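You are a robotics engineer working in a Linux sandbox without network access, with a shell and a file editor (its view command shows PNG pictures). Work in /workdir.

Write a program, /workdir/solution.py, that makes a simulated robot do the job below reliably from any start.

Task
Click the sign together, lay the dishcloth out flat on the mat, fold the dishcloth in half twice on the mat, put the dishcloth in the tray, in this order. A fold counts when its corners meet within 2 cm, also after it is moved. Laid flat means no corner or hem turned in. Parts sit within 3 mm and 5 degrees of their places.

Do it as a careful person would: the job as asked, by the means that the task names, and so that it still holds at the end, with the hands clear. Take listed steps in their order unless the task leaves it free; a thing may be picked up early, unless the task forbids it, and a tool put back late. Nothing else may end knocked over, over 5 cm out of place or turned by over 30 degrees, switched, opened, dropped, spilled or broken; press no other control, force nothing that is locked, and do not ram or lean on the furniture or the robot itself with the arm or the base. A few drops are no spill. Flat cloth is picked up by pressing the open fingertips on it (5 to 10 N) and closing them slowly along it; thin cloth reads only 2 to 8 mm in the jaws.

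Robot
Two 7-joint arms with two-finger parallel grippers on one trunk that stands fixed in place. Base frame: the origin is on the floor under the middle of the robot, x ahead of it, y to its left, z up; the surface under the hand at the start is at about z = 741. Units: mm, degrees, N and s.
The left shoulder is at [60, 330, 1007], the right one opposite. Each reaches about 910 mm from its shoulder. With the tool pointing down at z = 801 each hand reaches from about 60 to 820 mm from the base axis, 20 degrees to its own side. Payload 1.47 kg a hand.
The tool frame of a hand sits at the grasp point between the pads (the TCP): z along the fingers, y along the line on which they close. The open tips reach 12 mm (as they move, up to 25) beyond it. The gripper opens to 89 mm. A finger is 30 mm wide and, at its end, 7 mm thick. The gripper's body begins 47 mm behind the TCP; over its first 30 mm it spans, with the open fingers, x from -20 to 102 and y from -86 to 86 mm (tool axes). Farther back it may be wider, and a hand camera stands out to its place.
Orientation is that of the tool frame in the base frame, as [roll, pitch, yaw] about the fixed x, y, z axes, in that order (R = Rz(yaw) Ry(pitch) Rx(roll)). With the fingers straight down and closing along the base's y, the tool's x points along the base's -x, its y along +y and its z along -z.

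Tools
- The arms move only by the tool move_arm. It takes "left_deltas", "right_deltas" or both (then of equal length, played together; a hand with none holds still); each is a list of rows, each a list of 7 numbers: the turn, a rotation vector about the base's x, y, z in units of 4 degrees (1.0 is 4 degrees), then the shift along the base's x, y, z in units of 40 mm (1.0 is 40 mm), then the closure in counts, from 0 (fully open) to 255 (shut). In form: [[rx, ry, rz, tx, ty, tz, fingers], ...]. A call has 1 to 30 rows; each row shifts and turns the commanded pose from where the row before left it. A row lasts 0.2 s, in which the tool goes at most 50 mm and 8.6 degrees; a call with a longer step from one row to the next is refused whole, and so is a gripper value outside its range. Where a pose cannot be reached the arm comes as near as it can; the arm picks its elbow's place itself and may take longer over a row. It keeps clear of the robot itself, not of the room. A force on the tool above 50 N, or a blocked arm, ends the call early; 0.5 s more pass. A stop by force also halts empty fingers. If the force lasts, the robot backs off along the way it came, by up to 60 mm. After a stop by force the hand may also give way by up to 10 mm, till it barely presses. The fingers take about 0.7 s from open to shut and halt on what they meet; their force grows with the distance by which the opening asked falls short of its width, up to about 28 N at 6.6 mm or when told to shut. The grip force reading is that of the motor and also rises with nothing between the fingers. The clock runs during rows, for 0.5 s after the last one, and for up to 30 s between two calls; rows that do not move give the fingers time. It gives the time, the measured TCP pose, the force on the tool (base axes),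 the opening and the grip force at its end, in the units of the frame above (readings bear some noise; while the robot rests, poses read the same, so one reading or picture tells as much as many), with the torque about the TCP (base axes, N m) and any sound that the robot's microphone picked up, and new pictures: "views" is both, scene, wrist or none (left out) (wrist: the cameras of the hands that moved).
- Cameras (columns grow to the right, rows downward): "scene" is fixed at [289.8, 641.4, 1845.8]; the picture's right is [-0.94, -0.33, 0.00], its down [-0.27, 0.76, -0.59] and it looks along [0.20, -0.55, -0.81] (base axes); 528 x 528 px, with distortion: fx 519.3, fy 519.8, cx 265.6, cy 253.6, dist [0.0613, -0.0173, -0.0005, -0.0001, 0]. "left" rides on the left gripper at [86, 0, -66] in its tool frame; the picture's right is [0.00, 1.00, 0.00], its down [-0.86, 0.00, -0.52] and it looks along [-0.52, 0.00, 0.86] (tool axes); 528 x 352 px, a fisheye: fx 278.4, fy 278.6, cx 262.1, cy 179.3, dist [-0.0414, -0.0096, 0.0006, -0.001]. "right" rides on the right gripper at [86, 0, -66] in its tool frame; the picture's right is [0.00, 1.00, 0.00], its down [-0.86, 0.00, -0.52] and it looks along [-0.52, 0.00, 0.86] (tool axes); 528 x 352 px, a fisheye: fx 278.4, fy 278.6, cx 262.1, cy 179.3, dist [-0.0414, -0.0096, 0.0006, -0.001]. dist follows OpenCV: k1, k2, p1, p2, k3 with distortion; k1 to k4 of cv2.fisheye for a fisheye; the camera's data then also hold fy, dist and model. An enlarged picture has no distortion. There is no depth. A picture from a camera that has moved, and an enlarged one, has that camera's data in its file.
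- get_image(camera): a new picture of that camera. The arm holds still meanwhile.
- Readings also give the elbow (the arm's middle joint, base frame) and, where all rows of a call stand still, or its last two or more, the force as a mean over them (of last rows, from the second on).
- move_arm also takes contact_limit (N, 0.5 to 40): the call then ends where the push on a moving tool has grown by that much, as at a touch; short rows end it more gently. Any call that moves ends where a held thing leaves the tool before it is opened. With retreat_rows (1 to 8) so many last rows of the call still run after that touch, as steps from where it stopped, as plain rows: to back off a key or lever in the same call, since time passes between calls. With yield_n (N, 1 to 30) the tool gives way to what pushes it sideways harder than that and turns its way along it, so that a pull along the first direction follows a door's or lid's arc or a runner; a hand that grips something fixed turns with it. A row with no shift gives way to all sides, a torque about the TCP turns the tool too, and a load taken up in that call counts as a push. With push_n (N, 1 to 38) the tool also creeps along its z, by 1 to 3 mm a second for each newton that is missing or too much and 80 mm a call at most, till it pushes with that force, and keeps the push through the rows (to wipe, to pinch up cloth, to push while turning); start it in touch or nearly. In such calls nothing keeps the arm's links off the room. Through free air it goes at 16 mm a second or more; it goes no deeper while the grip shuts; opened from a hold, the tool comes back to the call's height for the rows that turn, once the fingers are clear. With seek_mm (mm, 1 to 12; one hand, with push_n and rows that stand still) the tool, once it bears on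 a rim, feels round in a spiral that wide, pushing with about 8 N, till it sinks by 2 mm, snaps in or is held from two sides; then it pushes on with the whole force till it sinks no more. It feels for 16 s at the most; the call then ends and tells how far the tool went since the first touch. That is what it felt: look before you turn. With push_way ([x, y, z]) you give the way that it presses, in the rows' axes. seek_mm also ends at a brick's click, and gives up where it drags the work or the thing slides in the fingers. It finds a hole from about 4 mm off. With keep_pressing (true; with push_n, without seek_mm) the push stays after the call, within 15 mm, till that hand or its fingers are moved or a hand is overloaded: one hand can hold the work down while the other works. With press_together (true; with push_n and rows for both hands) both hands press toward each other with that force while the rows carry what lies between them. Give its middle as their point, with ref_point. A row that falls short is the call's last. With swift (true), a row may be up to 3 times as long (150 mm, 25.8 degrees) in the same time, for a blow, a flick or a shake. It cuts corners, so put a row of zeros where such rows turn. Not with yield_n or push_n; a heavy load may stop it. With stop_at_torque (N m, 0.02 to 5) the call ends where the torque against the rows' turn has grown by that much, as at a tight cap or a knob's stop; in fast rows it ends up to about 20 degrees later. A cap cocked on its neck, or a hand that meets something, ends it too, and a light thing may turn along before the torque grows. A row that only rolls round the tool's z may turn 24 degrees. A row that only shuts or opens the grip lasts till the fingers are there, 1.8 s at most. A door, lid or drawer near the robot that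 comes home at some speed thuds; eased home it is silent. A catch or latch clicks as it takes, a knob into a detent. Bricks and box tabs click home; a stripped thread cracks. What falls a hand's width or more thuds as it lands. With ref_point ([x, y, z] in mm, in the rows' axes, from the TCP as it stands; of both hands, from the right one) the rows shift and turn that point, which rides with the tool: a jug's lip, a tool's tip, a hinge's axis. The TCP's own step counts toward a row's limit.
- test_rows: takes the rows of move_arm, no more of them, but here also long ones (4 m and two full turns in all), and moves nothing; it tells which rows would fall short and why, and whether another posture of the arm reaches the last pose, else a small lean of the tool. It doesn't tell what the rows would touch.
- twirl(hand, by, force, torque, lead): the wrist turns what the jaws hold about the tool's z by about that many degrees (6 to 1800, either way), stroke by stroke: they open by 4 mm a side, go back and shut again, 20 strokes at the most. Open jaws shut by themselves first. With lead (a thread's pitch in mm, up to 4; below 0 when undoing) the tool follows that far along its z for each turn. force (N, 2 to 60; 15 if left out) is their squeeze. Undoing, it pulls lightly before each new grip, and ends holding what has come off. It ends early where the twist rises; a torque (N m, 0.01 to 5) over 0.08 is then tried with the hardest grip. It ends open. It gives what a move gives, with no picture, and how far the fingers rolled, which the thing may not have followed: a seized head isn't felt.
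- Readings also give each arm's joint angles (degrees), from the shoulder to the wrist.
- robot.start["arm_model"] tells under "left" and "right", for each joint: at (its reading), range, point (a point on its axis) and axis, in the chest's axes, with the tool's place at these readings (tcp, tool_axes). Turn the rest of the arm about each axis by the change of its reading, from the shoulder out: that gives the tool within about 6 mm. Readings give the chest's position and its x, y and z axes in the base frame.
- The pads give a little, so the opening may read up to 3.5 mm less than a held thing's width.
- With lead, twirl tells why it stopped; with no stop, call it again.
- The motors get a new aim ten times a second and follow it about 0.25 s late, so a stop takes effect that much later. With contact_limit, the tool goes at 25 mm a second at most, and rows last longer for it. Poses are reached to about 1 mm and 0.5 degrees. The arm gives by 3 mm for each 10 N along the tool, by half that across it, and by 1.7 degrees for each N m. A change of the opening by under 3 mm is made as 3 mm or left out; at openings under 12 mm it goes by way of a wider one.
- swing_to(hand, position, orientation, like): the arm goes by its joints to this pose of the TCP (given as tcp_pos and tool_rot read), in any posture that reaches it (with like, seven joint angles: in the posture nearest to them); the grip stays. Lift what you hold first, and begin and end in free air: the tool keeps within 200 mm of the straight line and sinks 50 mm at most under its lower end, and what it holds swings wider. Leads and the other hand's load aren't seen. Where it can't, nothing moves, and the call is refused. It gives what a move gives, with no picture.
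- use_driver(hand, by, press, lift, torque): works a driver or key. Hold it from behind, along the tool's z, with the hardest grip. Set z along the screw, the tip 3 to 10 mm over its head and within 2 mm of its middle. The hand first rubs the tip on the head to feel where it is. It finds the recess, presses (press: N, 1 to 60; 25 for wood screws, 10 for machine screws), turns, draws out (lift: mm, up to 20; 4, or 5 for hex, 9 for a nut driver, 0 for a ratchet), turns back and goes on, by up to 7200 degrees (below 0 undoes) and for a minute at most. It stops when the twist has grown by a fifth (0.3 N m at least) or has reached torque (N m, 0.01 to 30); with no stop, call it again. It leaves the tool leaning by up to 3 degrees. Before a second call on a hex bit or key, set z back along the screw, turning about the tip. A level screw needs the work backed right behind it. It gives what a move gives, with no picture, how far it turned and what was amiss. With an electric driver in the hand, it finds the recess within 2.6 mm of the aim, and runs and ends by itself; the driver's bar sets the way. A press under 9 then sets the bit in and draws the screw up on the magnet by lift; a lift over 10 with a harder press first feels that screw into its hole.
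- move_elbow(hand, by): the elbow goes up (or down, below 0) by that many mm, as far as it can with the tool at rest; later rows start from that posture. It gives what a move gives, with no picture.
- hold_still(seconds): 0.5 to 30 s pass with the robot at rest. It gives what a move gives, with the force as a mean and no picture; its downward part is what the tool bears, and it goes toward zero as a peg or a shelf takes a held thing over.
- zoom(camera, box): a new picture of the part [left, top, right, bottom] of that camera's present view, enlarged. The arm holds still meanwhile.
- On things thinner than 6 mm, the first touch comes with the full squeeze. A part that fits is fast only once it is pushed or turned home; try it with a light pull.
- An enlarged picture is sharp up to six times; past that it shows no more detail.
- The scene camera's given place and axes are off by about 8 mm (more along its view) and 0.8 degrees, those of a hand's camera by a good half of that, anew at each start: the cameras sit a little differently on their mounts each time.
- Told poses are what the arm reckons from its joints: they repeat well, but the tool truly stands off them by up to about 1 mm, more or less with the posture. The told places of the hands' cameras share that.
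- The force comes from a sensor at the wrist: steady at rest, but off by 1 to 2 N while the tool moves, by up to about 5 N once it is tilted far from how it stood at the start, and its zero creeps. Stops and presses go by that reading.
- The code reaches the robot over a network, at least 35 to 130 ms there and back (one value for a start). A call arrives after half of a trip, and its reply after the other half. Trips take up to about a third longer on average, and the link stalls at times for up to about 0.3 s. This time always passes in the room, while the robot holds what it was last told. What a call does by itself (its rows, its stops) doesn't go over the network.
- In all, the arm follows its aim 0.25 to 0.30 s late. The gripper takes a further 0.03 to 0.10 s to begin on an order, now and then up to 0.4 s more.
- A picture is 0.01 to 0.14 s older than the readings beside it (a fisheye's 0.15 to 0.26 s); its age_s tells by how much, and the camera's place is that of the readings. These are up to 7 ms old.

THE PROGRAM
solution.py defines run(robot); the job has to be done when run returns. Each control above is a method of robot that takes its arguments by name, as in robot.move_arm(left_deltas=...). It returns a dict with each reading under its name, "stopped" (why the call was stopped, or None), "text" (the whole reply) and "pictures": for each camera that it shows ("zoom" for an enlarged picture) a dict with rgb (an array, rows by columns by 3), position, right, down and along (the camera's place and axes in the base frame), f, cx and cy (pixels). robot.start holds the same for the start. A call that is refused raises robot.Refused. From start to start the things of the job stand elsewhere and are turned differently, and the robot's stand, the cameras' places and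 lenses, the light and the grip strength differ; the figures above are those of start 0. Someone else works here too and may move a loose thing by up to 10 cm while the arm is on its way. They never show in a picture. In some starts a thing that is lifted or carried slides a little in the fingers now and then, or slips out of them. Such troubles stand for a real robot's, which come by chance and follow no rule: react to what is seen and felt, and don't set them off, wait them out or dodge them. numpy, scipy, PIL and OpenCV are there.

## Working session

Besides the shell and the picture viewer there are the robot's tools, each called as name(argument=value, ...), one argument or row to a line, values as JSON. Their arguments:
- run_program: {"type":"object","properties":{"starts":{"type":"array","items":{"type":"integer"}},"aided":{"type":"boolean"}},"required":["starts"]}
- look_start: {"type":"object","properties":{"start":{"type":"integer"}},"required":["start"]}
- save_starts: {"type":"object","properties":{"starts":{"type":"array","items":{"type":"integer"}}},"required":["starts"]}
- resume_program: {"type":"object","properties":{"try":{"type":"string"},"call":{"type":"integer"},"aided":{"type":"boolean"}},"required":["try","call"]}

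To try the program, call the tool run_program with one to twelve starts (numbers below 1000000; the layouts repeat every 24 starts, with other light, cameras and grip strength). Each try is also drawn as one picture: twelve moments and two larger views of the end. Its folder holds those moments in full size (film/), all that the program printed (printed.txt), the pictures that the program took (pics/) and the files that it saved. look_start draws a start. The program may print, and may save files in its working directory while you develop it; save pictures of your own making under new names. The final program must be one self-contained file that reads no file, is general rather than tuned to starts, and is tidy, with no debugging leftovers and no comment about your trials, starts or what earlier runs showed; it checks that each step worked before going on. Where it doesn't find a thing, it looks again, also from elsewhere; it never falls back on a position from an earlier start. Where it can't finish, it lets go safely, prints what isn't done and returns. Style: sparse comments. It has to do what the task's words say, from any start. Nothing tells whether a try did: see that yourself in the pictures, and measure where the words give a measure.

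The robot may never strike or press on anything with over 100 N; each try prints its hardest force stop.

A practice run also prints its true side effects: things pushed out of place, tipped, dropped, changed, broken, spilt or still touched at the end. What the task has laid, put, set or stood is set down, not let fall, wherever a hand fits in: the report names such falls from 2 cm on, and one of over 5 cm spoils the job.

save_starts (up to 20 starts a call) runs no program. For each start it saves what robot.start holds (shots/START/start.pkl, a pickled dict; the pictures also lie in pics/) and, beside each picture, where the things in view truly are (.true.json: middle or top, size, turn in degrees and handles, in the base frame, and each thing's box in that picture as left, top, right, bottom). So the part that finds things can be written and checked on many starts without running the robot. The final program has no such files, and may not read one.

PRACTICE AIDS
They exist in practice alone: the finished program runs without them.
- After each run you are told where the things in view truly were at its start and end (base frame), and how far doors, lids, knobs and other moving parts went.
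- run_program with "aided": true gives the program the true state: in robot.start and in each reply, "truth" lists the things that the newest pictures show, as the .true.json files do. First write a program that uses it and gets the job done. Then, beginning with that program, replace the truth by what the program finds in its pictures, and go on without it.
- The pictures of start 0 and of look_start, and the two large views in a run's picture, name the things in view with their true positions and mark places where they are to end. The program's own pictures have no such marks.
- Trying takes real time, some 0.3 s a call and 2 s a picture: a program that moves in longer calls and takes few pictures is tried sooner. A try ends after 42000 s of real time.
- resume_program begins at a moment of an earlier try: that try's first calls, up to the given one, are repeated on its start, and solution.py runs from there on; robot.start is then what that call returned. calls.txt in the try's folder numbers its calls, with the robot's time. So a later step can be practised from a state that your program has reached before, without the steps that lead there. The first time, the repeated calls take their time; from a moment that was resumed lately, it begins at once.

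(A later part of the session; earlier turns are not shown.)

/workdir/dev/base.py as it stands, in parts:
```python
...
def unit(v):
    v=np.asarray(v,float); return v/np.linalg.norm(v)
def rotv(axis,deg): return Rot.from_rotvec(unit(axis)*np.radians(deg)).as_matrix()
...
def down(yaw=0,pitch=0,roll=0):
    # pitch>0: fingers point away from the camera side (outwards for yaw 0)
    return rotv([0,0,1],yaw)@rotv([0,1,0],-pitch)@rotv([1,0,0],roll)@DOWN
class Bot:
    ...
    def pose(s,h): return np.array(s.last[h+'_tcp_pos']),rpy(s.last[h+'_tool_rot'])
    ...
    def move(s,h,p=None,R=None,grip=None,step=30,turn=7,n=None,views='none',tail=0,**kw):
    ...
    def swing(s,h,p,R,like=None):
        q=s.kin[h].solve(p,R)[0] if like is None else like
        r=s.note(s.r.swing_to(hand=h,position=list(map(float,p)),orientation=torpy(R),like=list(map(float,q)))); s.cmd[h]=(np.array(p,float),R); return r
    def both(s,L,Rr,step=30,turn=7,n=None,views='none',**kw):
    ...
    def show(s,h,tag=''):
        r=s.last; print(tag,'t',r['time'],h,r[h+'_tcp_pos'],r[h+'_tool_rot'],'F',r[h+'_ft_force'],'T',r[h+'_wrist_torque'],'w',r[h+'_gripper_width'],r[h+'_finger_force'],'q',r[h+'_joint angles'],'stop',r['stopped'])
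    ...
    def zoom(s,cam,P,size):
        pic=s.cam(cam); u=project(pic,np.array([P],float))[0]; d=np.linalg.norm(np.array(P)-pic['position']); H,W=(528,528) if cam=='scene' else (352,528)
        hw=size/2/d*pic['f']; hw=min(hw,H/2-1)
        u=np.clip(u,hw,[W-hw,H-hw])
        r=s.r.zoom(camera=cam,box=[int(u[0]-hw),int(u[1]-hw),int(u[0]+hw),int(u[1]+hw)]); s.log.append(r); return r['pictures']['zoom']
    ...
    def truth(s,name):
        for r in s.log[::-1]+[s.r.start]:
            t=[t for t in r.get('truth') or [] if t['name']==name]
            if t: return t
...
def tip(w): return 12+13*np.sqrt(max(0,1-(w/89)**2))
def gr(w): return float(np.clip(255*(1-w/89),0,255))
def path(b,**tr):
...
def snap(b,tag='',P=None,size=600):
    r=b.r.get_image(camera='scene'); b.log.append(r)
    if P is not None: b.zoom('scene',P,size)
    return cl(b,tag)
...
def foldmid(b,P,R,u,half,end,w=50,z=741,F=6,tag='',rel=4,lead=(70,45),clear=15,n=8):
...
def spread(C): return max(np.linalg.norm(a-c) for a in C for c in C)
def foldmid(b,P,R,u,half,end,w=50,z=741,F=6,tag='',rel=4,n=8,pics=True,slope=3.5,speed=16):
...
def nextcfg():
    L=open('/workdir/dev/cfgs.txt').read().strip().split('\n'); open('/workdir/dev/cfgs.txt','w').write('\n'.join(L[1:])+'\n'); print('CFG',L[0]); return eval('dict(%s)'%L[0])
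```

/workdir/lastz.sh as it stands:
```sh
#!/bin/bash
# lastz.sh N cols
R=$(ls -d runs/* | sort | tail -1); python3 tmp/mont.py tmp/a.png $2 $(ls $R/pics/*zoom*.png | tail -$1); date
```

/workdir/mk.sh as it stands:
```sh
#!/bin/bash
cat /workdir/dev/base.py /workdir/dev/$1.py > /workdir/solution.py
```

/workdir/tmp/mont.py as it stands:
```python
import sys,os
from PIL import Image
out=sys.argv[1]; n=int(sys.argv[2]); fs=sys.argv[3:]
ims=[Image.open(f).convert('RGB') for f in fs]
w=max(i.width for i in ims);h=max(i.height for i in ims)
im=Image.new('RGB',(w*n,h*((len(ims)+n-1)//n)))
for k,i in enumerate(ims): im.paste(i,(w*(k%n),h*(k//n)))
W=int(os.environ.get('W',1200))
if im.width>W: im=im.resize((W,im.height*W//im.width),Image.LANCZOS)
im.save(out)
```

View /workdir/tmp/a.png

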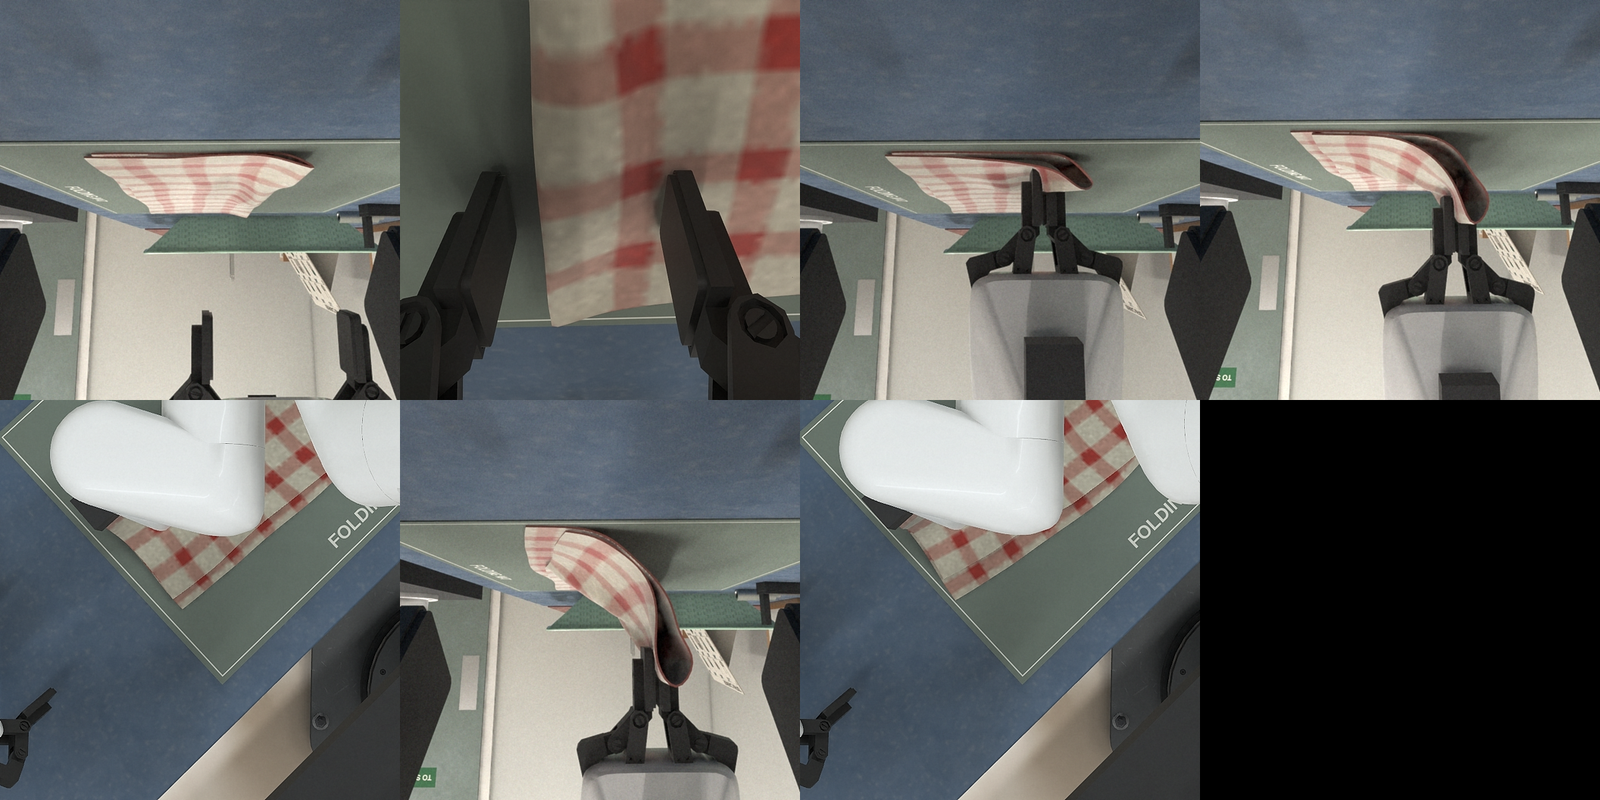

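```bash
cd /workdir && cat > dev/e20.py <<'EOF'
def run(robot):
    b=Bot(robot); c=nextcfg()
    C=snap(b,'start'); M=np.array(b.truth('mat')[0]['top'])
    A=(C[0]+C[1])[:2]/2; B=(C[2]+C[3])[:2]/2; ey=unit(B-A); ex=np.array([ey[1],-ey[0]]); L=np.linalg.norm(B-A)
    yaw=np.degrees(np.arctan2(ex[1],ex[0])); U=np.r_[ey,0]; X=np.r_[ex,0]; Z=np.array([0,0,1.]); B=np.r_[B,742]
    def RR(t): return rotv(X,t)@down(yaw)   # t>0: fingers point along +ey
    h='right'; w=c['d']+10; g=gr(w); R=rotv(U,-c['r'])@down(yaw+90); P=B+X*(136+10-w/2)-U*c['e']; n=8
    b.swing('left',B+X*70+U*150+Z*70,down(-90,45)); b.swing(h,P+Z*110,R)
    path(b,**{h:[(P-R[:,2]*(tip(w)+k),R,g) for k in (50,30,15,6)]})
    path(b,**{h:[(None,None,g)]*5},push_n=7); b.show(h); S=b.cmd[h][0]
    path(b,**{h:[(S-X*w/2*t*c.get('k',1),None,gr(w*(1-t))) for t in np.arange(1,n+1)/n]+[(None,None,255)]*5},push_n=7); b.show(h)
    b.zoom('left',B+X*70+Z*20,200); S=b.cmd[h][0]
    dx,dz,pi=c['lift']
    b.move(h,S+X*dx+Z*dz,rotv(X,pi)@R,n=10); b.show(h); b.zoom('left',B+X*70+Z*30,200); snap(b,'up')
    if not c.get('go'): return
    h='left'; w=c['w']; g=gr(w); R=RR(-45); v=R[:,1]*np.sign(R[2,1]); T=B+X*c['a']-U*c['dep']+Z*(-1+7*.71+1.5)
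    def tcp(T,w): return T+v*w/2-R[:,2]*tip(w)
    b.swing(h,tcp(T+U*70+Z*40,w),R); path(b,**{h:[(tcp(T+U*y+Z*z,w),R,g) for y,z in ((60,20),(55,5),(50,0),(40,0),(30,0),(20,0),(10,0),(0,0),(0,0))]}); b.show(h)
    b.zoom(h,b.pose(h)[0],160)
    path(b,**{h:[(tcp(T+Z*c['up']*t,w*(1-t)),R,gr(w*(1-t))) for t in np.arange(1,7)/6]+[(None,None,255)]*4}); b.show(h); b.zoom(h,b.pose(h)[0],160)
    r='right'; path(b,**{r:[(None,None,gr(30))]*2+[(b.cmd[r][0]-b.cmd[r][1][:,2]*z,None,None) for z in (15,35,60,90)]})
    b.move(r,b.cmd[r][0]+[-50,-400,60],step=45)
    snap(b,'held'); b.zoom(h,b.pose(h)[0],200)
    T0=T+Z*c['up']; T1=np.r_[A,742]+X*c['a1']+U*c['dep1']+Z*c['rel']; tr=[]
    for t in np.arange(1,29)/28:
        a=np.pi*t; R=RR(-45*(1-t)+c['t1']*t); p=T0+(T1-T0)*(1-np.cos(a))/2+Z*c['H']*np.sin(a); tr.append((p-R[:,2]*25,R,255))
    path(b,**{h:tr[:14]}); b.show(h); snap(b,'mid'); b.zoom(h,b.pose(h)[0]-[0,0,40],200)
    path(b,**{h:tr[14:]}); b.show(h); snap(b,'end'); b.zoom(h,b.pose(h)[0],200)
    path(b,**{h:[(b.cmd[h][0]-U*x/2,None,gr(x)) for x in (10,20,30,40)]})
    path(b,**{h:[(b.cmd[h][0]-R[:,2]*z,None,None) for z in (8,16,30,50,80,110)]})
    b.move(h,[C[0,0]+30,C[0,1]+80,900],down(0,-15),grip=0); b.zoom(h,C[0]+[70,90,0],300)
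    C=snap(b,'done'); print(C-C.mean(0),spread(C))
EOF
./mk.sh e20; cat > dev/cfgs.txt <<'EOF'
e=65,d=24,r=0,lift=(-5,65,25),go=1,w=55,a=80,dep=22,up=15,a1=62,dep1=22,rel=10,t1=0,H=130
EOF
```

```text
(no output)
```

resume_program(
  try="013_start12",
  call=39,
  aided=true,
)

```text
start 12: the program ran to its end; ended at 103 s after 31 calls; force stops 0; side effects: none; picture: runs/028_start12/film.png
truly, at the start (base frame, mm): card frame middle [670.0, -179.0, 768.0], turned 164.0 degrees; offer card middle [667.0, 197.0, 778.0], turned -78.0 degrees; header clip middle [578.0, 326.0, 755.0], turned 92.0 degrees; sign post middle [657.0, -271.0, 749.0], turned -3.0 degrees; sign post middle [686.0, -101.0, 749.0], turned -130.0 degrees; dishcloth middle [389.0, 295.0, 738.0], its own corners [[229.0, 465.0, 707.0], [228.0, 188.0, 672.0], [565.0, 133.0, 742.0], [595.0, 389.0, 745.0]], 91% lying open; mat top [440.0, -50.0, 741.0], turned -90.0 degrees; show tray top [509.0, -455.0, 744.0], turned -94.0 degrees; card block middle [665.0, 196.0, 750.0], turned -78.0 degrees; sign foot middle [665.0, 50.0, 752.0], turned -90.0 degrees; tray middle [509.0, -455.0, 771.0], turned -94.0 degrees
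truly, at the end (base frame, mm): card frame middle [670.0, -179.0, 768.0], turned 164.0 degrees; offer card middle [667.0, 197.0, 778.0], turned -78.0 degrees; header clip middle [578.0, 326.0, 755.0], turned 92.0 degrees; sign post middle [657.0, -271.0, 749.0], turned -3.0 degrees; sign post middle [686.0, -101.0, 749.0], turned -130.0 degrees; dishcloth middle [421.0, -92.0, 748.0], its own corners [[356.0, -218.0, 743.0], [357.0, -211.0, 742.0], [369.0, -40.0, 762.0], [350.0, -75.0, 768.0]], 28% lying open; mat top [440.0, -50.0, 741.0], turned -90.0 degrees; show tray top [509.0, -455.0, 744.0], turned -94.0 degrees; tray middle [509.0, -455.0, 771.0], turned -94.0 degrees; sign foot middle [665.0, 50.0, 752.0], turned -90.0 degrees; card block middle [665.0, 196.0, 750.0], turned -78.0 degrees
CFG e=65,d=24,r=0,lift=(-5,65,25),go=1,w=55,a=80,dep=22,up=15,a1=62,dep1=22,rel=10,t1=0,H=130
start t 64.4 cloth [[341, -250, 743], [343, -243, 742], [355, 155, 742], [350, 151, 743]] 0.53 755.0 w 88.7 88.7 {}
 t 73.5 right [481.1, 85.3, 767.4] [180.0, 0.1, -91.5] F [-0.2, -0.5, 7.7] T [-0.05, 0.24, 0.01] w 34.3 0.8 q [45.8, 37.9, -1.4, 98.1, 1.4, 44.0, 135.1] stop None
 t 76.7 right [465.3, 86.6, 767.4] [-179.5, 0.3, -91.4] F [2.6, 0.2, 6.6] T [-0.07, 0.08, 0.01] w 2.0 27.8 q [47.2, 35.9, -1.5, 101.6, 1.1, 41.9, 136.5] stop None
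 t 79.5 right [458.0, 85.6, 827.3] [180.0, 24.9, -91.4] F [-0.1, -0.5, 0.2] T [0.02, -0.01, 0.03] w 2.0 27.5 q [26.9, 23.1, 17.0, 118.8, 28.5, 24.3, 108.4] stop None
up t 79.5 cloth [[356, -220, 743], [358, -213, 742], [386, 184, 742], [384, 173, 744]] 0.45 844.0 w 88.7 2.0 {}
 t 84.8 left [432.1, 126.3, 782.7] [-134.9, 0.1, 178.6] F [0.3, 2.7, 0.9] T [-0.08, 0.0, 0.07] w 54.7 0.0 q [9.8, 14.3, 2.5, 140.7, 75.3, 45.3, 125.5] stop None
 t 87.4 left [432.7, 146.6, 779.6] [-134.9, -0.1, 178.6] F [-0.3, -0.1, 0.1] T [0.03, -0.02, 0.05] w 3.1 3.9 q [8.0, 14.5, 0.9, 140.9, 73.1, 47.0, 124.5] stop None
held t 92.9 cloth [[356, -218, 743], [357, -211, 742], [409, 147, 757], [396, 145, 773]] 0.45 791.0 w 3.1 29.9 {}
 t 97.8 left [418.2, -39.5, 910.5] [-157.7, 0.0, 178.7] F [-0.1, 0.0, 0.2] T [0.03, -0.01, 0.0] w 3.1 3.8 q [117.5, 50.7, -94.3, 121.6, 76.6, 75.5, 172.2] stop None
mid t 97.8 cloth [[356, -218, 743], [357, -211, 742], [397, -30, 890], [382, -40, 904]] 0.28 904.0 w 3.1 29.9 {}
 t 99.0 left [415.3, -74.3, 907.0] [-160.4, 0.3, 178.3] F [0.1, 0.1, -0.6] T [-0.02, 0.03, 0.01] w 3.1 4.0 q [113.1, 76.6, -102.7, 115.6, 92.0, 96.8, 175.5] stop None
end t 99.0 cloth [[356, -218, 743], [357, -211, 742], [394, -64, 887], [379, -74, 901]] 0.26 901.0 w 3.1 29.9 {}
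done t 102.8 cloth [[356, -218, 743], [357, -211, 742], [369, -40, 762], [350, -75, 768]] 0.28 776.0 w 88.7 29.9 {}
[[ -2.   -82.   -10.75]
 [ -1.   -75.   -11.75]
 [ 11.    96.     8.25]
 [ -8.    61.    14.25]] 179.4825896849051
```

```bash
cd /workdir && W=1600 ./lastz.sh 8 4
```

```text
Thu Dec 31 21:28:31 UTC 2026
```

View /workdir/tmp/a.png

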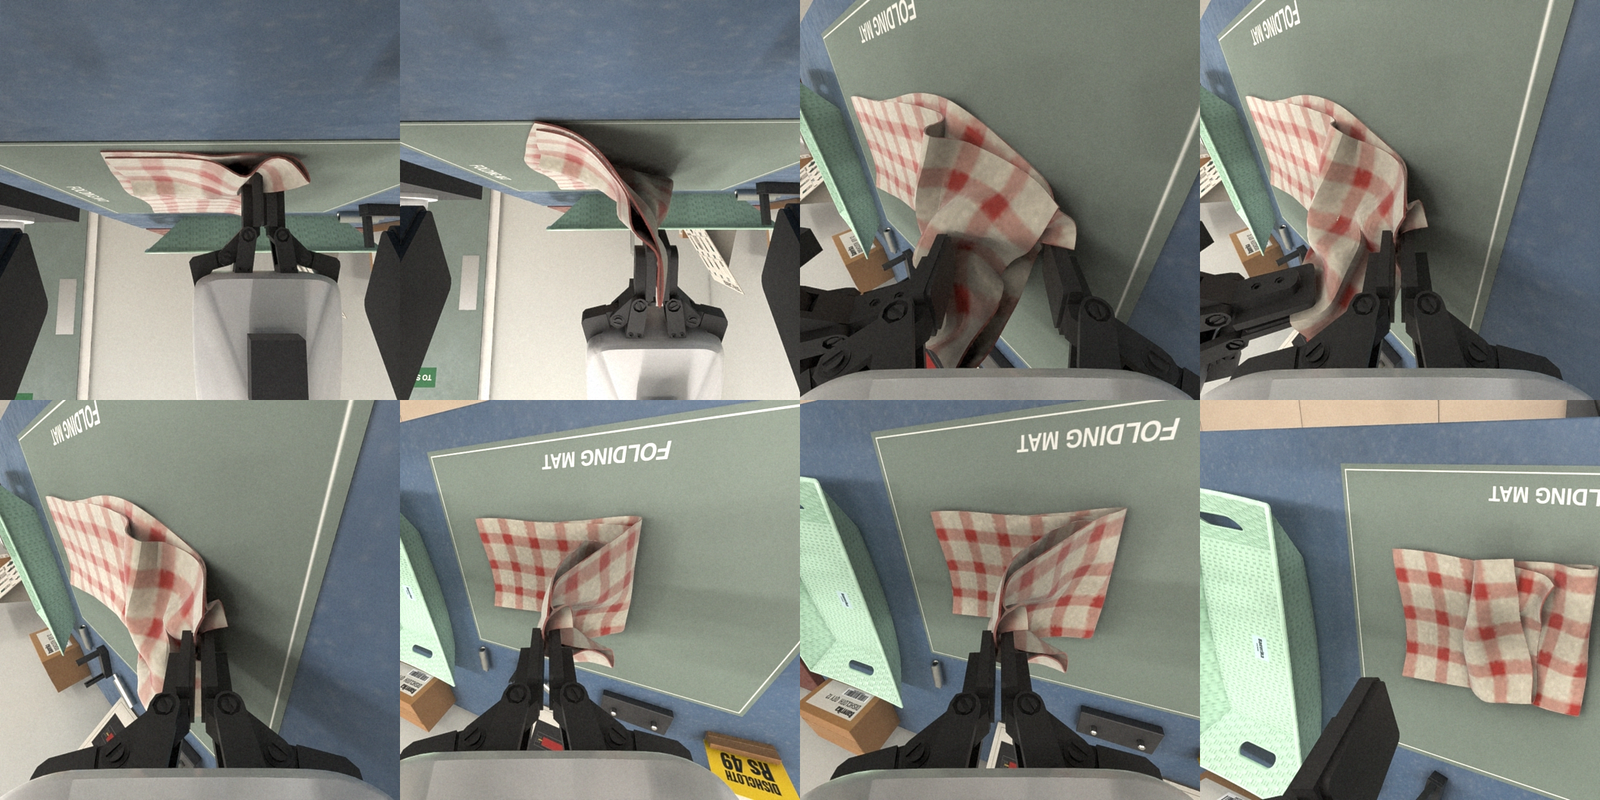

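```bash
cd /workdir && cat > dev/e21.py <<'EOF'
def run(robot):
    b=Bot(robot)
    C=snap(b,'start'); M=np.array(b.truth('mat')[0]['top'])
    NR,FR,FL,NL=C[:,:2]
    ex=unit(FR-NR+FL-NL); ey=unit(NL-NR+FL-FR)
    P={'right':(NR+FR)/2+ey*22,'left':(NL+FL)/2-ey*22}; yaw=np.degrees(np.arctan2(ex[1],ex[0]))
    R={'right':down(90+yaw),'left':down(-90+yaw)}
    for h in R: b.swing(h,[*P[h],850],R[h])
    C=foldmid(b,P,R,-ex,141,116,tag='f1',pics=False); print(C[0]-C[1],C[3]-C[2])
    b.zoom('left',b.pose('left')[0]-[0,0,130],300); b.zoom('right',b.pose('right')[0]-[0,0,130],300)
    b.both(([400,400,950],None,0),([400,-400,950],None,0))
    snap(b,'done',M,550)
EOF
./mk.sh e21
```

```text
(no output)
```

resume_program(
  try="007_start12",
  call=15,
  aided=true,
)

```text
start 12: the program ran to its end; ended at 70 s after 19 calls; force stops 0; side effects: none; picture: runs/029_start12/film.png
truly, at the start (base frame, mm): card frame middle [670.0, -179.0, 768.0], turned 164.0 degrees; offer card middle [667.0, 197.0, 778.0], turned -78.0 degrees; header clip middle [578.0, 326.0, 755.0], turned 92.0 degrees; sign post middle [657.0, -271.0, 749.0], turned -3.0 degrees; sign post middle [686.0, -101.0, 749.0], turned -130.0 degrees; dishcloth middle [389.0, 295.0, 738.0], its own corners [[229.0, 465.0, 707.0], [228.0, 188.0, 672.0], [565.0, 133.0, 742.0], [595.0, 389.0, 745.0]], 91% lying open; mat top [440.0, -50.0, 741.0], turned -90.0 degrees; show tray top [509.0, -455.0, 744.0], turned -94.0 degrees; card block middle [665.0, 196.0, 750.0], turned -78.0 degrees; sign foot middle [665.0, 50.0, 752.0], turned -90.0 degrees; tray middle [509.0, -455.0, 771.0], turned -94.0 degrees
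truly, at the end (base frame, mm): card frame middle [670.0, -179.0, 768.0], turned 164.0 degrees; offer card middle [667.0, 197.0, 778.0], turned -78.0 degrees; header clip middle [578.0, 326.0, 755.0], turned 92.0 degrees; sign post middle [657.0, -271.0, 749.0], turned -3.0 degrees; sign post middle [686.0, -101.0, 749.0], turned -130.0 degrees; dishcloth middle [406.0, -45.0, 743.0], its own corners [[462.0, -256.0, 743.0], [465.0, -249.0, 744.0], [477.0, 151.0, 743.0], [477.0, 147.0, 742.0]], 54% lying open; mat top [440.0, -50.0, 741.0], turned -90.0 degrees; show tray top [509.0, -455.0, 744.0], turned -94.0 degrees; tray middle [509.0, -455.0, 771.0], turned -94.0 degrees; card block middle [665.0, 196.0, 750.0], turned -78.0 degrees
start t 35.1 cloth [[292, -247, 742], [573, -251, 742], [584, 148, 742], [306, 155, 742]] 1.0 744.0 w 88.7 88.4 {}
pinch right [434.3, -226.8, 767.1] [-0.4, 0.7, 5.7] w 2.4
pinch left [446.0, 128.9, 767.3] [0.2, 0.5, 7.0] w 2.4
f1 hang t 59.6 cloth [[590, -257, 769], [593, -250, 767], [607, 150, 767], [605, 145, 765]] 0.1 908.0 w 2.4 2.4 {}
f1 end t 63.9 cloth [[461, -256, 743], [464, -250, 744], [476, 151, 743], [477, 147, 742]] 0.52 761.0 w 2.4 2.4 {}
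f1 done t 66.9 cloth [[462, -256, 743], [465, -249, 744], [477, 151, 743], [477, 147, 742]] 0.54 760.0 w 50.0 50.0 {}
[-3. -7. -1.] [ 0. -4. -1.]
done t 69.9 cloth [[462, -256, 743], [465, -249, 744], [477, 151, 743], [477, 147, 742]] 0.54 760.0 w 88.7 88.7 {}
```

```bash
cd /workdir && W=1200 ./lastz.sh 3 3; tail -4 $(ls -d runs/* | tail -1)/calls.txt | cut -c1-150
```

```text
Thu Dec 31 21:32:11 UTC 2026
31 69.9 s move_arm
32 70.0 s get_image
33 70.1 s get_image
34 70.2 s zoom
```

View /workdir/tmp/a.png

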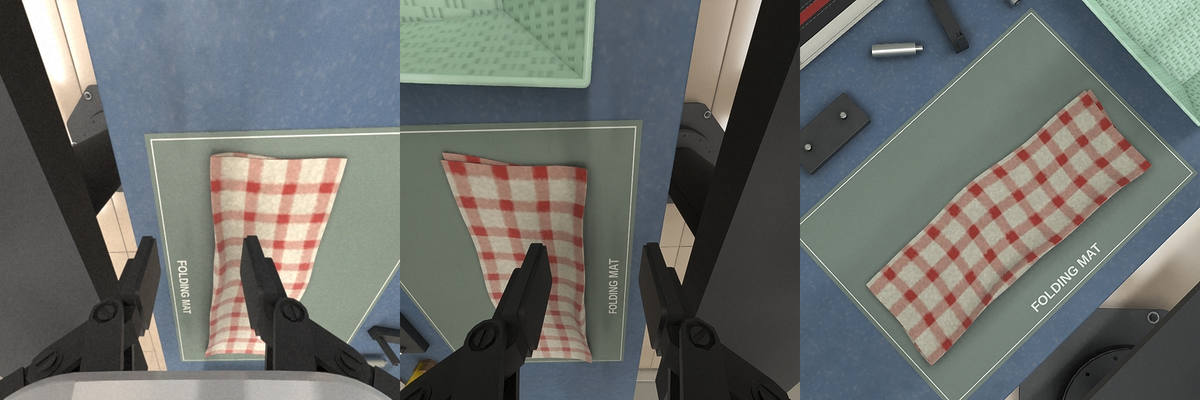

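```bash
cd /workdir && cat > dev/e22.py <<'EOF'
def run(robot):
    b=Bot(robot); c=nextcfg()
    C=snap(b,'start'); M=np.array(b.truth('mat')[0]['top'])
    A=(C[0]+C[1])[:2]/2; B=(C[2]+C[3])[:2]/2; ey=unit(B-A); ex=np.array([ey[1],-ey[0]]); L=np.linalg.norm(B-A)
    yaw=np.degrees(np.arctan2(ex[1],ex[0])); U=np.r_[ey,0]; XX=np.r_[ex,0]; X=-XX; Z=np.array([0,0,1.]); B=np.r_[B,742]
    def RR(t): return rotv(XX,t)@down(yaw+180)   # t>0: fingers point along +ey
    h='right'; w=c['d']+10; g=gr(w); R=down(yaw+90); P=B+X*(138+10-w/2)-U*c['e']; n=8
    b.swing('left',B+X*70+U*150+Z*70,down(-90,45)); b.swing(h,P+Z*110,R)
    path(b,**{h:[(P-R[:,2]*(tip(w)+k),R,g) for k in (50,30,15,6)]})
    path(b,**{h:[(None,None,g)]*5},push_n=7); b.show(h); S=b.cmd[h][0]
    path(b,**{h:[(S-X*w/2*t*c.get('k',1),None,gr(w*(1-t))) for t in np.arange(1,n+1)/n]+[(None,None,255)]*5},push_n=7); b.show(h)
    b.zoom('left',B+X*70+Z*20,200); S=b.cmd[h][0]+R[:,2]*25
    dx,dy,dz,pi,ro=c['lift']; tr=[]
    for t in np.arange(1,11)/10:
        R1=rotv(U,-ro*t)@rotv(XX,pi*t)@R; tr.append((S+X*dx*t+U*dy*t*t+Z*dz*t-R1[:,2]*25,R1,255))
    path(b,**{h:tr}); b.show(h); b.zoom('left',B+X*70+Z*30,200); C1=snap(b,'up')
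    if not c.get('go'): return
    h='left'; w=c['w']; g=gr(w); R=rotv(U,c['tw'])@RR(-c['t0']); v=R[:,1]*np.sign(R[2,1]); T=np.r_[(C1[2]+C1[3])[:2]/2,742]+X*c['a']-U*c['dep']+Z*c['z']
    def tcp(T,w): return T+v*w/2-R[:,2]*tip(w)
    b.swing(h,tcp(T+U*70+Z*40,w),R); path(b,**{h:[(tcp(T+U*y+Z*z,w),R,g) for y,z in ((60,20),(55,5),(50,0),(40,0),(30,0),(20,0),(10,0),(0,0),(0,0))]}); b.show(h)
    b.zoom(h,b.pose(h)[0],160)
    path(b,**{h:[(tcp(T+Z*c['up']*t,w*(1-t)),R,gr(w*(1-t))) for t in np.arange(1,7)/6]+[(None,None,255)]*6}); b.show(h); b.zoom(h,b.pose(h)[0],160)
    r='right'; path(b,**{r:[(None,None,gr(30))]*2+[(b.cmd[r][0]-b.cmd[r][1][:,2]*z,None,None) for z in (15,35,60,90)]})
    b.move(r,b.cmd[r][0]+[0,-450,60],down(90),step=45)
    C2=snap(b,'held'); b.zoom(h,b.pose(h)[0],200)
    T0=T+Z*c['up']; T1=np.r_[A,742]+X*c['a1']+U*c['dep1']+Z*c['rel']; tr=[]
    for t in np.arange(1,29)/28:
        a=np.pi*t; R=rotv(U,c['tw']*max(0,1-3*t))@RR(-c['t0']*(1-t)+c['t1']*t); p=T0+(T1-T0)*(1-np.cos(a))/2+Z*c['H']*np.sin(a); tr.append((p-R[:,2]*25,R,255))
    path(b,**{h:tr[:14]}); b.show(h); snap(b,'mid'); b.zoom(h,b.pose(h)[0]-[0,0,40],200)
    path(b,**{h:tr[14:]}); b.show(h); snap(b,'end'); b.zoom(h,b.pose(h)[0],200)
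    path(b,**{h:[(b.cmd[h][0]-U*x/2,None,gr(x)) for x in (10,20,30,40)]})
    path(b,**{h:[(b.cmd[h][0]-R[:,2]*z,None,None) for z in (8,16,30,50,80,110)]})
    b.move(h,[C[0,0]-70,C[0,1]+80,900],down(180,-15),grip=0); b.zoom(h,C[0]+[-70,90,0],300)
    C=snap(b,'done'); print(C-C.mean(0),spread(C))
EOF
./mk.sh e22; cat > dev/cfgs.txt <<'EOF'
e=65,d=24,lift=(0,-20,62,12,-25),go=1,w=60,tw=0,t0=45,a=65,dep=24,z=6,up=15,a1=62,dep1=22,rel=10,t1=0,H=130
EOF
```

```text
(no output)
```

resume_program(
  try="029_start12",
  call=31,
  aided=true,
)

```text
start 12: the program ran to its end; ended at 109 s after 31 calls; force stops 0; side effects: none; picture: runs/030_start12/film.png
truly, at the start (base frame, mm): card frame middle [670.0, -179.0, 768.0], turned 164.0 degrees; offer card middle [667.0, 197.0, 778.0], turned -78.0 degrees; header clip middle [578.0, 326.0, 755.0], turned 92.0 degrees; sign post middle [657.0, -271.0, 749.0], turned -3.0 degrees; sign post middle [686.0, -101.0, 749.0], turned -130.0 degrees; dishcloth middle [389.0, 295.0, 738.0], its own corners [[229.0, 465.0, 707.0], [228.0, 188.0, 672.0], [565.0, 133.0, 742.0], [595.0, 389.0, 745.0]], 91% lying open; mat top [440.0, -50.0, 741.0], turned -90.0 degrees; show tray top [509.0, -455.0, 744.0], turned -94.0 degrees; card block middle [665.0, 196.0, 750.0], turned -78.0 degrees; sign foot middle [665.0, 50.0, 752.0], turned -90.0 degrees; tray middle [509.0, -455.0, 771.0], turned -94.0 degrees
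truly, at the end (base frame, mm): card frame middle [670.0, -179.0, 768.0], turned 164.0 degrees; offer card middle [667.0, 197.0, 778.0], turned -78.0 degrees; header clip middle [578.0, 326.0, 755.0], turned 92.0 degrees; sign post middle [657.0, -271.0, 749.0], turned -3.0 degrees; sign post middle [686.0, -101.0, 749.0], turned -130.0 degrees; dishcloth middle [400.0, -142.0, 749.0], its own corners [[467.0, -247.0, 743.0], [470.0, -239.0, 744.0], [461.0, -235.0, 751.0], [341.0, -98.0, 784.0]], 26% lying open; mat top [440.0, -50.0, 741.0], turned -90.0 degrees; show tray top [509.0, -455.0, 744.0], turned -94.0 degrees; tray middle [509.0, -455.0, 771.0], turned -94.0 degrees; sign foot middle [665.0, 50.0, 752.0], turned -90.0 degrees
CFG e=65,d=24,lift=(0,-20,62,12,-25),go=1,w=60,tw=0,t0=45,a=65,dep=24,z=6,up=15,a1=62,dep1=22,rel=10,t1=0,H=130
start t 69.9 cloth [[462, -256, 743], [465, -249, 744], [477, 151, 743], [477, 147, 742]] 0.54 760.0 w 88.7 88.7 {}
 t 77.3 right [345.5, 88.8, 766.5] [-179.5, 0.1, -92.0] F [0.4, -1.4, 6.5] T [-0.06, -0.14, -0.03] w 34.3 0.8 q [56.9, 24.9, -1.1, 120.5, 0.2, 34.3, 147.7] stop None
 t 80.5 right [360.1, 89.9, 767.1] [-179.8, 0.3, -91.9] F [-1.9, 0.2, 7.1] T [-0.06, 0.02, 0.0] w 2.4 12.9 q [55.5, 26.1, -1.1, 118.3, 0.9, 35.3, 145.7] stop None
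 t 83.4 right [370.9, 61.9, 822.6] [154.4, 10.9, -97.1] F [0.4, 0.3, 0.6] T [-0.03, -0.02, 0.06] w 2.4 12.7 q [34.0, 24.1, 8.2, 111.9, 27.2, 57.2, 118.9] stop None
up t 83.4 cloth [[462, -253, 743], [466, -246, 744], [438, 152, 743], [440, 148, 742]] 0.46 826.0 w 88.7 2.4 {}
 t 88.4 left [372.9, 123.3, 784.4] [135.0, 0.2, -2.1] F [-0.1, 3.4, 0.0] T [-0.08, 0.0, 0.02] w 59.8 0.0 q [8.5, 6.7, 6.9, 151.1, 79.7, 43.6, -57.6] stop None
 t 91.5 left [374.0, 145.7, 781.5] [134.9, 0.1, -2.2] F [-0.8, -1.4, 1.8] T [-0.05, 0.0, 0.0] w 3.1 7.2 q [6.2, 6.9, 4.7, 151.5, 76.7, 45.5, -59.2] stop None
held t 96.8 cloth [[466, -249, 743], [470, -241, 744], [427, 157, 746], [410, 149, 742]] 0.49 789.0 w 2.4 30.3 {}
 t 100.3 left [388.0, -41.5, 910.9] [157.5, 0.1, -2.0] F [-0.1, 0.1, -0.1] T [0.0, 0.0, 0.02] w 2.4 4.7 q [17.0, 0.5, 26.9, 131.4, 28.5, 36.2, 20.5] stop None
mid t 100.3 cloth [[467, -248, 743], [471, -240, 744], [446, -26, 872], [360, 30, 764]] 0.34 894.0 w 2.4 30.3 {}
 t 103.9 left [403.0, -229.0, 777.9] [-180.0, 0.0, -1.9] F [0.0, -0.5, 1.8] T [0.02, -0.1, 0.02] w 2.4 4.6 q [48.1, 50.1, 15.0, 76.1, -13.9, 55.6, 64.0] stop None
end t 103.9 cloth [[464, -248, 742], [468, -240, 744], [461, -231, 759], [342, -100, 785]] 0.26 785.0 w 2.4 30.3 {}
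done t 108.6 cloth [[467, -247, 743], [470, -239, 744], [461, -235, 751], [341, -98, 784]] 0.26 784.0 w 88.7 30.3 {}
[[ 32.25 -42.25 -12.5 ]
 [ 35.25 -34.25 -11.5 ]
 [ 26.25 -30.25  -4.5 ]
 [-93.75 106.75  28.5 ]] 199.39408215892468
```

```bash
cd /workdir && W=1600 ./lastz.sh 8 4
```

```text
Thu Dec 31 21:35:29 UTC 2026
```

View /workdir/tmp/a.png

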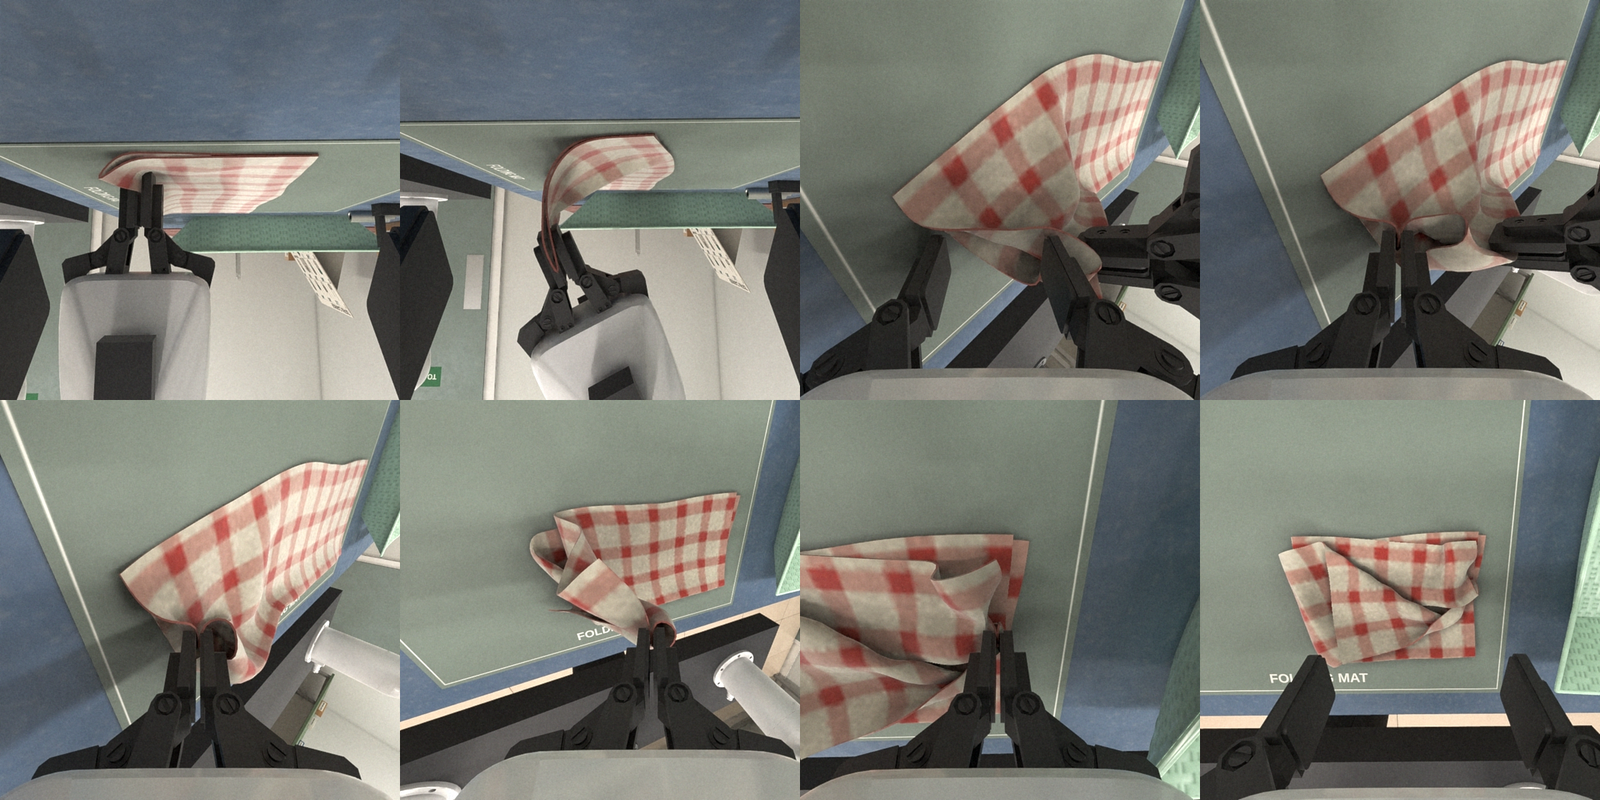

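```bash
cd /workdir && cat > dev/cfgs.txt <<'EOF'
e=65,d=24,lift=(0,-22,68,14,35),go=1,w=60,tw=-20,t0=45,a=58,dep=26,z=12,up=15,a1=62,dep1=22,rel=10,t1=0,H=130
EOF
```

```text
(no output)
```

resume_program(
  try="029_start12",
  call=31,
  aided=true,
)

```text
start 12: the program ran to its end; ended at 110 s after 31 calls; force stops 0; side effects: none; picture: runs/031_start12/film.png
truly, at the start (base frame, mm): card frame middle [670.0, -179.0, 768.0], turned 164.0 degrees; offer card middle [667.0, 197.0, 778.0], turned -78.0 degrees; header clip middle [578.0, 326.0, 755.0], turned 92.0 degrees; sign post middle [657.0, -271.0, 749.0], turned -3.0 degrees; sign post middle [686.0, -101.0, 749.0], turned -130.0 degrees; dishcloth middle [389.0, 295.0, 738.0], its own corners [[229.0, 465.0, 707.0], [228.0, 188.0, 672.0], [565.0, 133.0, 742.0], [595.0, 389.0, 745.0]], 91% lying open; mat top [440.0, -50.0, 741.0], turned -90.0 degrees; show tray top [509.0, -455.0, 744.0], turned -94.0 degrees; card block middle [665.0, 196.0, 750.0], turned -78.0 degrees; sign foot middle [665.0, 50.0, 752.0], turned -90.0 degrees; tray middle [509.0, -455.0, 771.0], turned -94.0 degrees
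truly, at the end (base frame, mm): card frame middle [670.0, -179.0, 768.0], turned 164.0 degrees; offer card middle [667.0, 197.0, 778.0], turned -78.0 degrees; header clip middle [578.0, 326.0, 755.0], turned 92.0 degrees; sign post middle [657.0, -271.0, 749.0], turned -3.0 degrees; sign post middle [686.0, -101.0, 749.0], turned -130.0 degrees; dishcloth middle [397.0, -51.0, 747.0], its own corners [[461.0, -253.0, 743.0], [465.0, -246.0, 744.0], [407.0, 134.0, 743.0], [410.0, 133.0, 742.0]], 46% lying open; mat top [440.0, -50.0, 741.0], turned -90.0 degrees; show tray top [509.0, -455.0, 744.0], turned -94.0 degrees; tray middle [509.0, -455.0, 771.0], turned -94.0 degrees; sign foot middle [665.0, 50.0, 752.0], turned -90.0 degrees
CFG e=65,d=24,lift=(0,-22,68,14,35),go=1,w=60,tw=-20,t0=45,a=58,dep=26,z=12,up=15,a1=62,dep1=22,rel=10,t1=0,H=130
start t 69.9 cloth [[462, -256, 743], [465, -249, 744], [477, 151, 743], [477, 147, 742]] 0.54 760.0 w 88.7 88.7 {}
 t 78.7 right [345.3, 89.1, 766.9] [-179.8, 0.0, -92.1] F [0.5, -2.0, 6.7] T [-0.02, -0.11, -0.03] w 34.3 0.7 q [55.9, 25.0, -0.1, 120.2, -0.2, 34.6, 148.1] stop None
 t 81.9 right [360.7, 90.1, 767.1] [-179.8, 0.1, -91.9] F [-2.1, -0.3, 6.7] T [0.01, -0.02, -0.01] w 2.4 10.8 q [54.7, 26.3, -0.3, 117.9, 0.1, 35.6, 146.3] stop None
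 t 84.7 right [345.7, 59.7, 825.7] [-144.3, 11.4, -84.0] F [0.0, -0.4, 0.5] T [-0.03, 0.06, 0.03] w 2.4 10.7 q [132.2, 29.0, -73.9, 148.3, -20.2, -5.3, 175.8] stop None
up t 84.7 cloth [[461, -253, 743], [465, -246, 744], [433, 150, 744], [434, 147, 742]] 0.47 822.0 w 88.7 2.4 {}
 t 89.7 left [362.1, 120.1, 788.0] [134.9, -20.1, -2.0] F [-1.0, 3.5, -0.3] T [-0.13, -0.01, -0.01] w 59.8 0.0 q [108.6, -54.2, -101.7, 169.4, 16.9, -17.7, -33.7] stop None
 t 92.8 left [369.1, 141.9, 785.9] [134.9, -20.1, -1.9] F [-0.5, 0.3, -0.3] T [-0.06, -0.04, 0.06] w 0.0 21.0 q [102.8, -53.0, -101.9, 169.0, 15.4, -12.5, -35.8] stop None
held t 98.3 cloth [[461, -253, 743], [465, -246, 744], [407, 134, 743], [410, 133, 742]] 0.46 787.0 w 0.0 30.3 {}
 t 101.9 left [388.1, -42.8, 913.0] [157.8, 0.0, -1.9] F [0.1, 0.3, -0.1] T [-0.02, 0.03, 0.01] w 0.0 20.5 q [90.4, 0.7, -46.5, 130.9, 28.8, 36.9, 20.5] stop None
mid t 101.9 cloth [[461, -253, 743], [465, -246, 744], [407, 134, 743], [410, 133, 742]] 0.46 787.0 w 0.0 30.3 {}
 t 105.4 left [402.3, -228.6, 777.1] [179.9, 0.1, -2.0] F [-0.4, 0.3, 0.5] T [-0.04, -0.04, 0.01] w 0.0 20.7 q [82.4, 55.5, -36.4, 75.1, 34.4, 60.3, 39.1] stop None
end t 105.4 cloth [[461, -253, 743], [465, -246, 744], [407, 134, 743], [410, 133, 742]] 0.46 787.0 w 0.0 30.3 {}
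done t 110.3 cloth [[461, -253, 743], [465, -246, 744], [407, 134, 743], [410, 133, 742]] 0.46 787.0 w 88.7 30.3 {}
[[  25.25 -195.      0.  ]
 [  29.25 -188.      1.  ]
 [ -28.75  192.      0.  ]
 [ -25.75  191.     -1.  ]] 390.7492802296634
```

```bash
cd /workdir && W=1600 ./lastz.sh 8 4
```

```text
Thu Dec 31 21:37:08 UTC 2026
```

View /workdir/tmp/a.png

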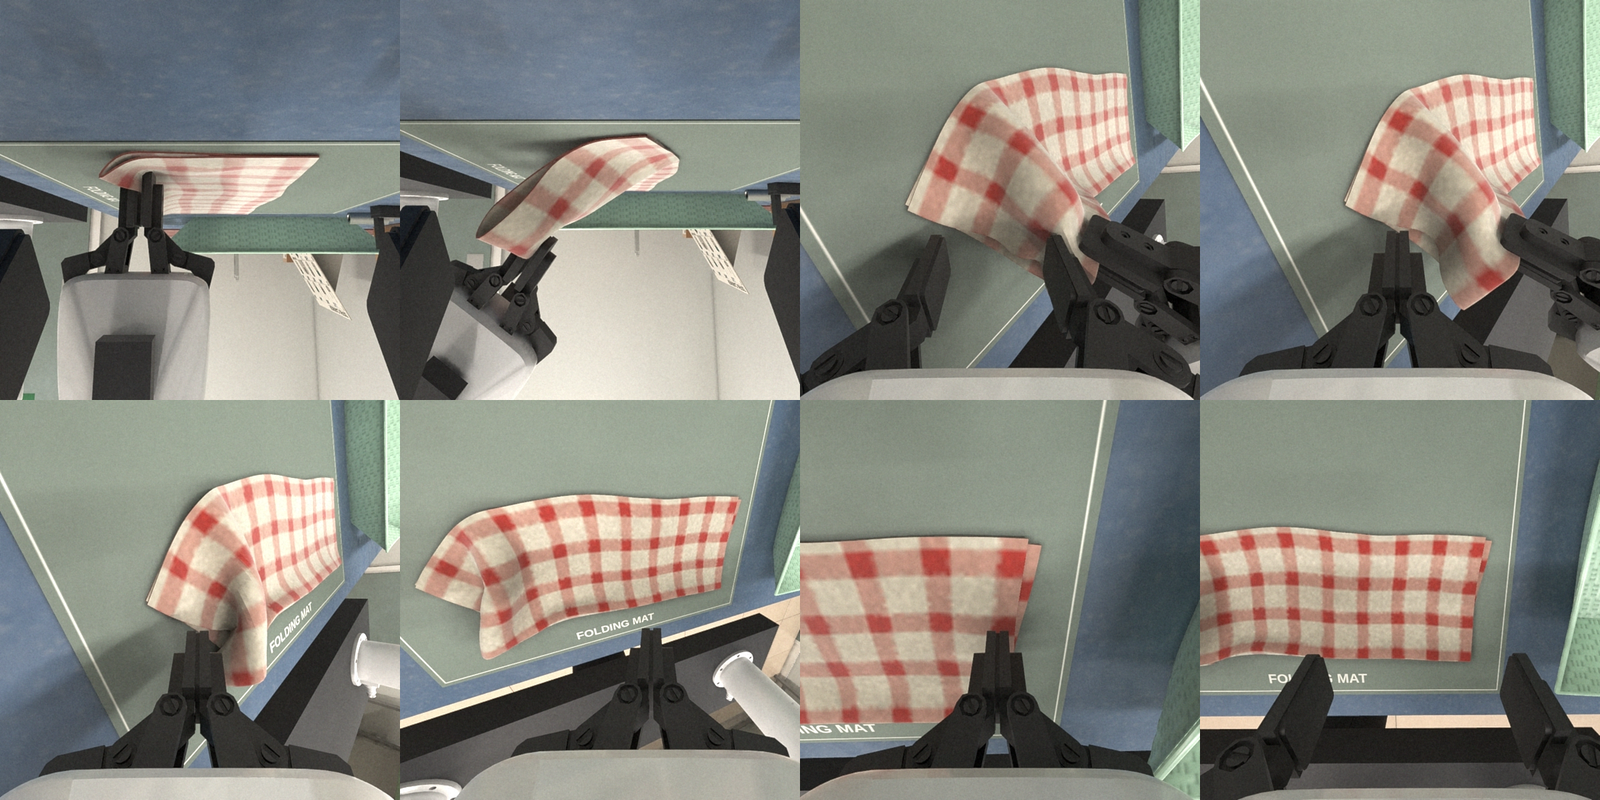

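```bash
cd /workdir && cat > dev/e23.py <<'EOF'
def run(robot):
    b=Bot(robot); c=nextcfg()
    C=snap(b,'start'); M=np.array(b.truth('mat')[0]['top'])
    A=(C[0]+C[1])[:2]/2; B=(C[2]+C[3])[:2]/2; ey=unit(B-A); ex=np.array([ey[1],-ey[0]]); L=np.linalg.norm(B-A)
    yaw=np.degrees(np.arctan2(ex[1],ex[0])); U=np.r_[ey,0]; XX=np.r_[ex,0]; X=-XX; Z=np.array([0,0,1.]); B=np.r_[B,742]
    def RR(t): return rotv(XX,t)@down(yaw+180)   # t>0: fingers point along +ey
    h='left'; d=c['d']; w=d+8; g=gr(w); t0=c['t0']; R=RR(-t0); n=c.get('n',10); P=B+X*c['a']-U*(d-w/2); F=c['F']
    b.swing(h,P+Z*110,R)
    path(b,**{h:[(P-R[:,2]*(tip(w)+k),R,g) for k in (50,30,15,6)]+[(None,None,g)]*3}); T0=np.array(b.last[h+'_wrist_torque']); b.show(h)
    path(b,**{h:[(None,None,g)]*6},push_n=F); b.show(h)
    for i in range(3):
        T=np.array(b.last[h+'_wrist_torque'])-T0; Fo=np.array(b.last[h+'_ft_force'])
        lev=((T@XX)*1000-tip(w)*(Fo@U))/Fo[2]; print('lever',lev,'t0',t0)
        e=c['lev']-lev
        if abs(e)<5: break
        t0+=e/20*0.5; R=RR(-t0)
        path(b,**{h:[(None,R,g)]+[(None,None,g)]*4},push_n=F); b.show(h)
    b.zoom(h,P,130)
    S=b.cmd[h][0]; k=c['k']
    tr=[(S-U*w/2*t*k,RR(-t0-c['dt']*t),gr(w*(1-t))) for t in np.arange(1,n+1)/n]
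    path(b,**{h:tr[:n//2]},push_n=F); b.show(h); b.zoom(h,P,130)
    path(b,**{h:tr[n//2:]+[(None,None,255)]*6},push_n=F); b.show(h); b.zoom(h,P,130)
    b.move(h,b.cmd[h][0]+Z*40,RR(0),step=8); b.show(h); b.zoom(h,P+Z*30,150); snap(b,'up')
    b.move(h,b.cmd[h][0]+Z*110-U*40,step=15); b.show(h); b.zoom(h,P+Z*100,220); snap(b,'up')
EOF
./mk.sh e23; cat > dev/cfgs.txt <<'EOF'
d=44,a=55,t0=2.7,F=11,lev=5,k=1,dt=2.5
EOF
```

```text
(no output)
```

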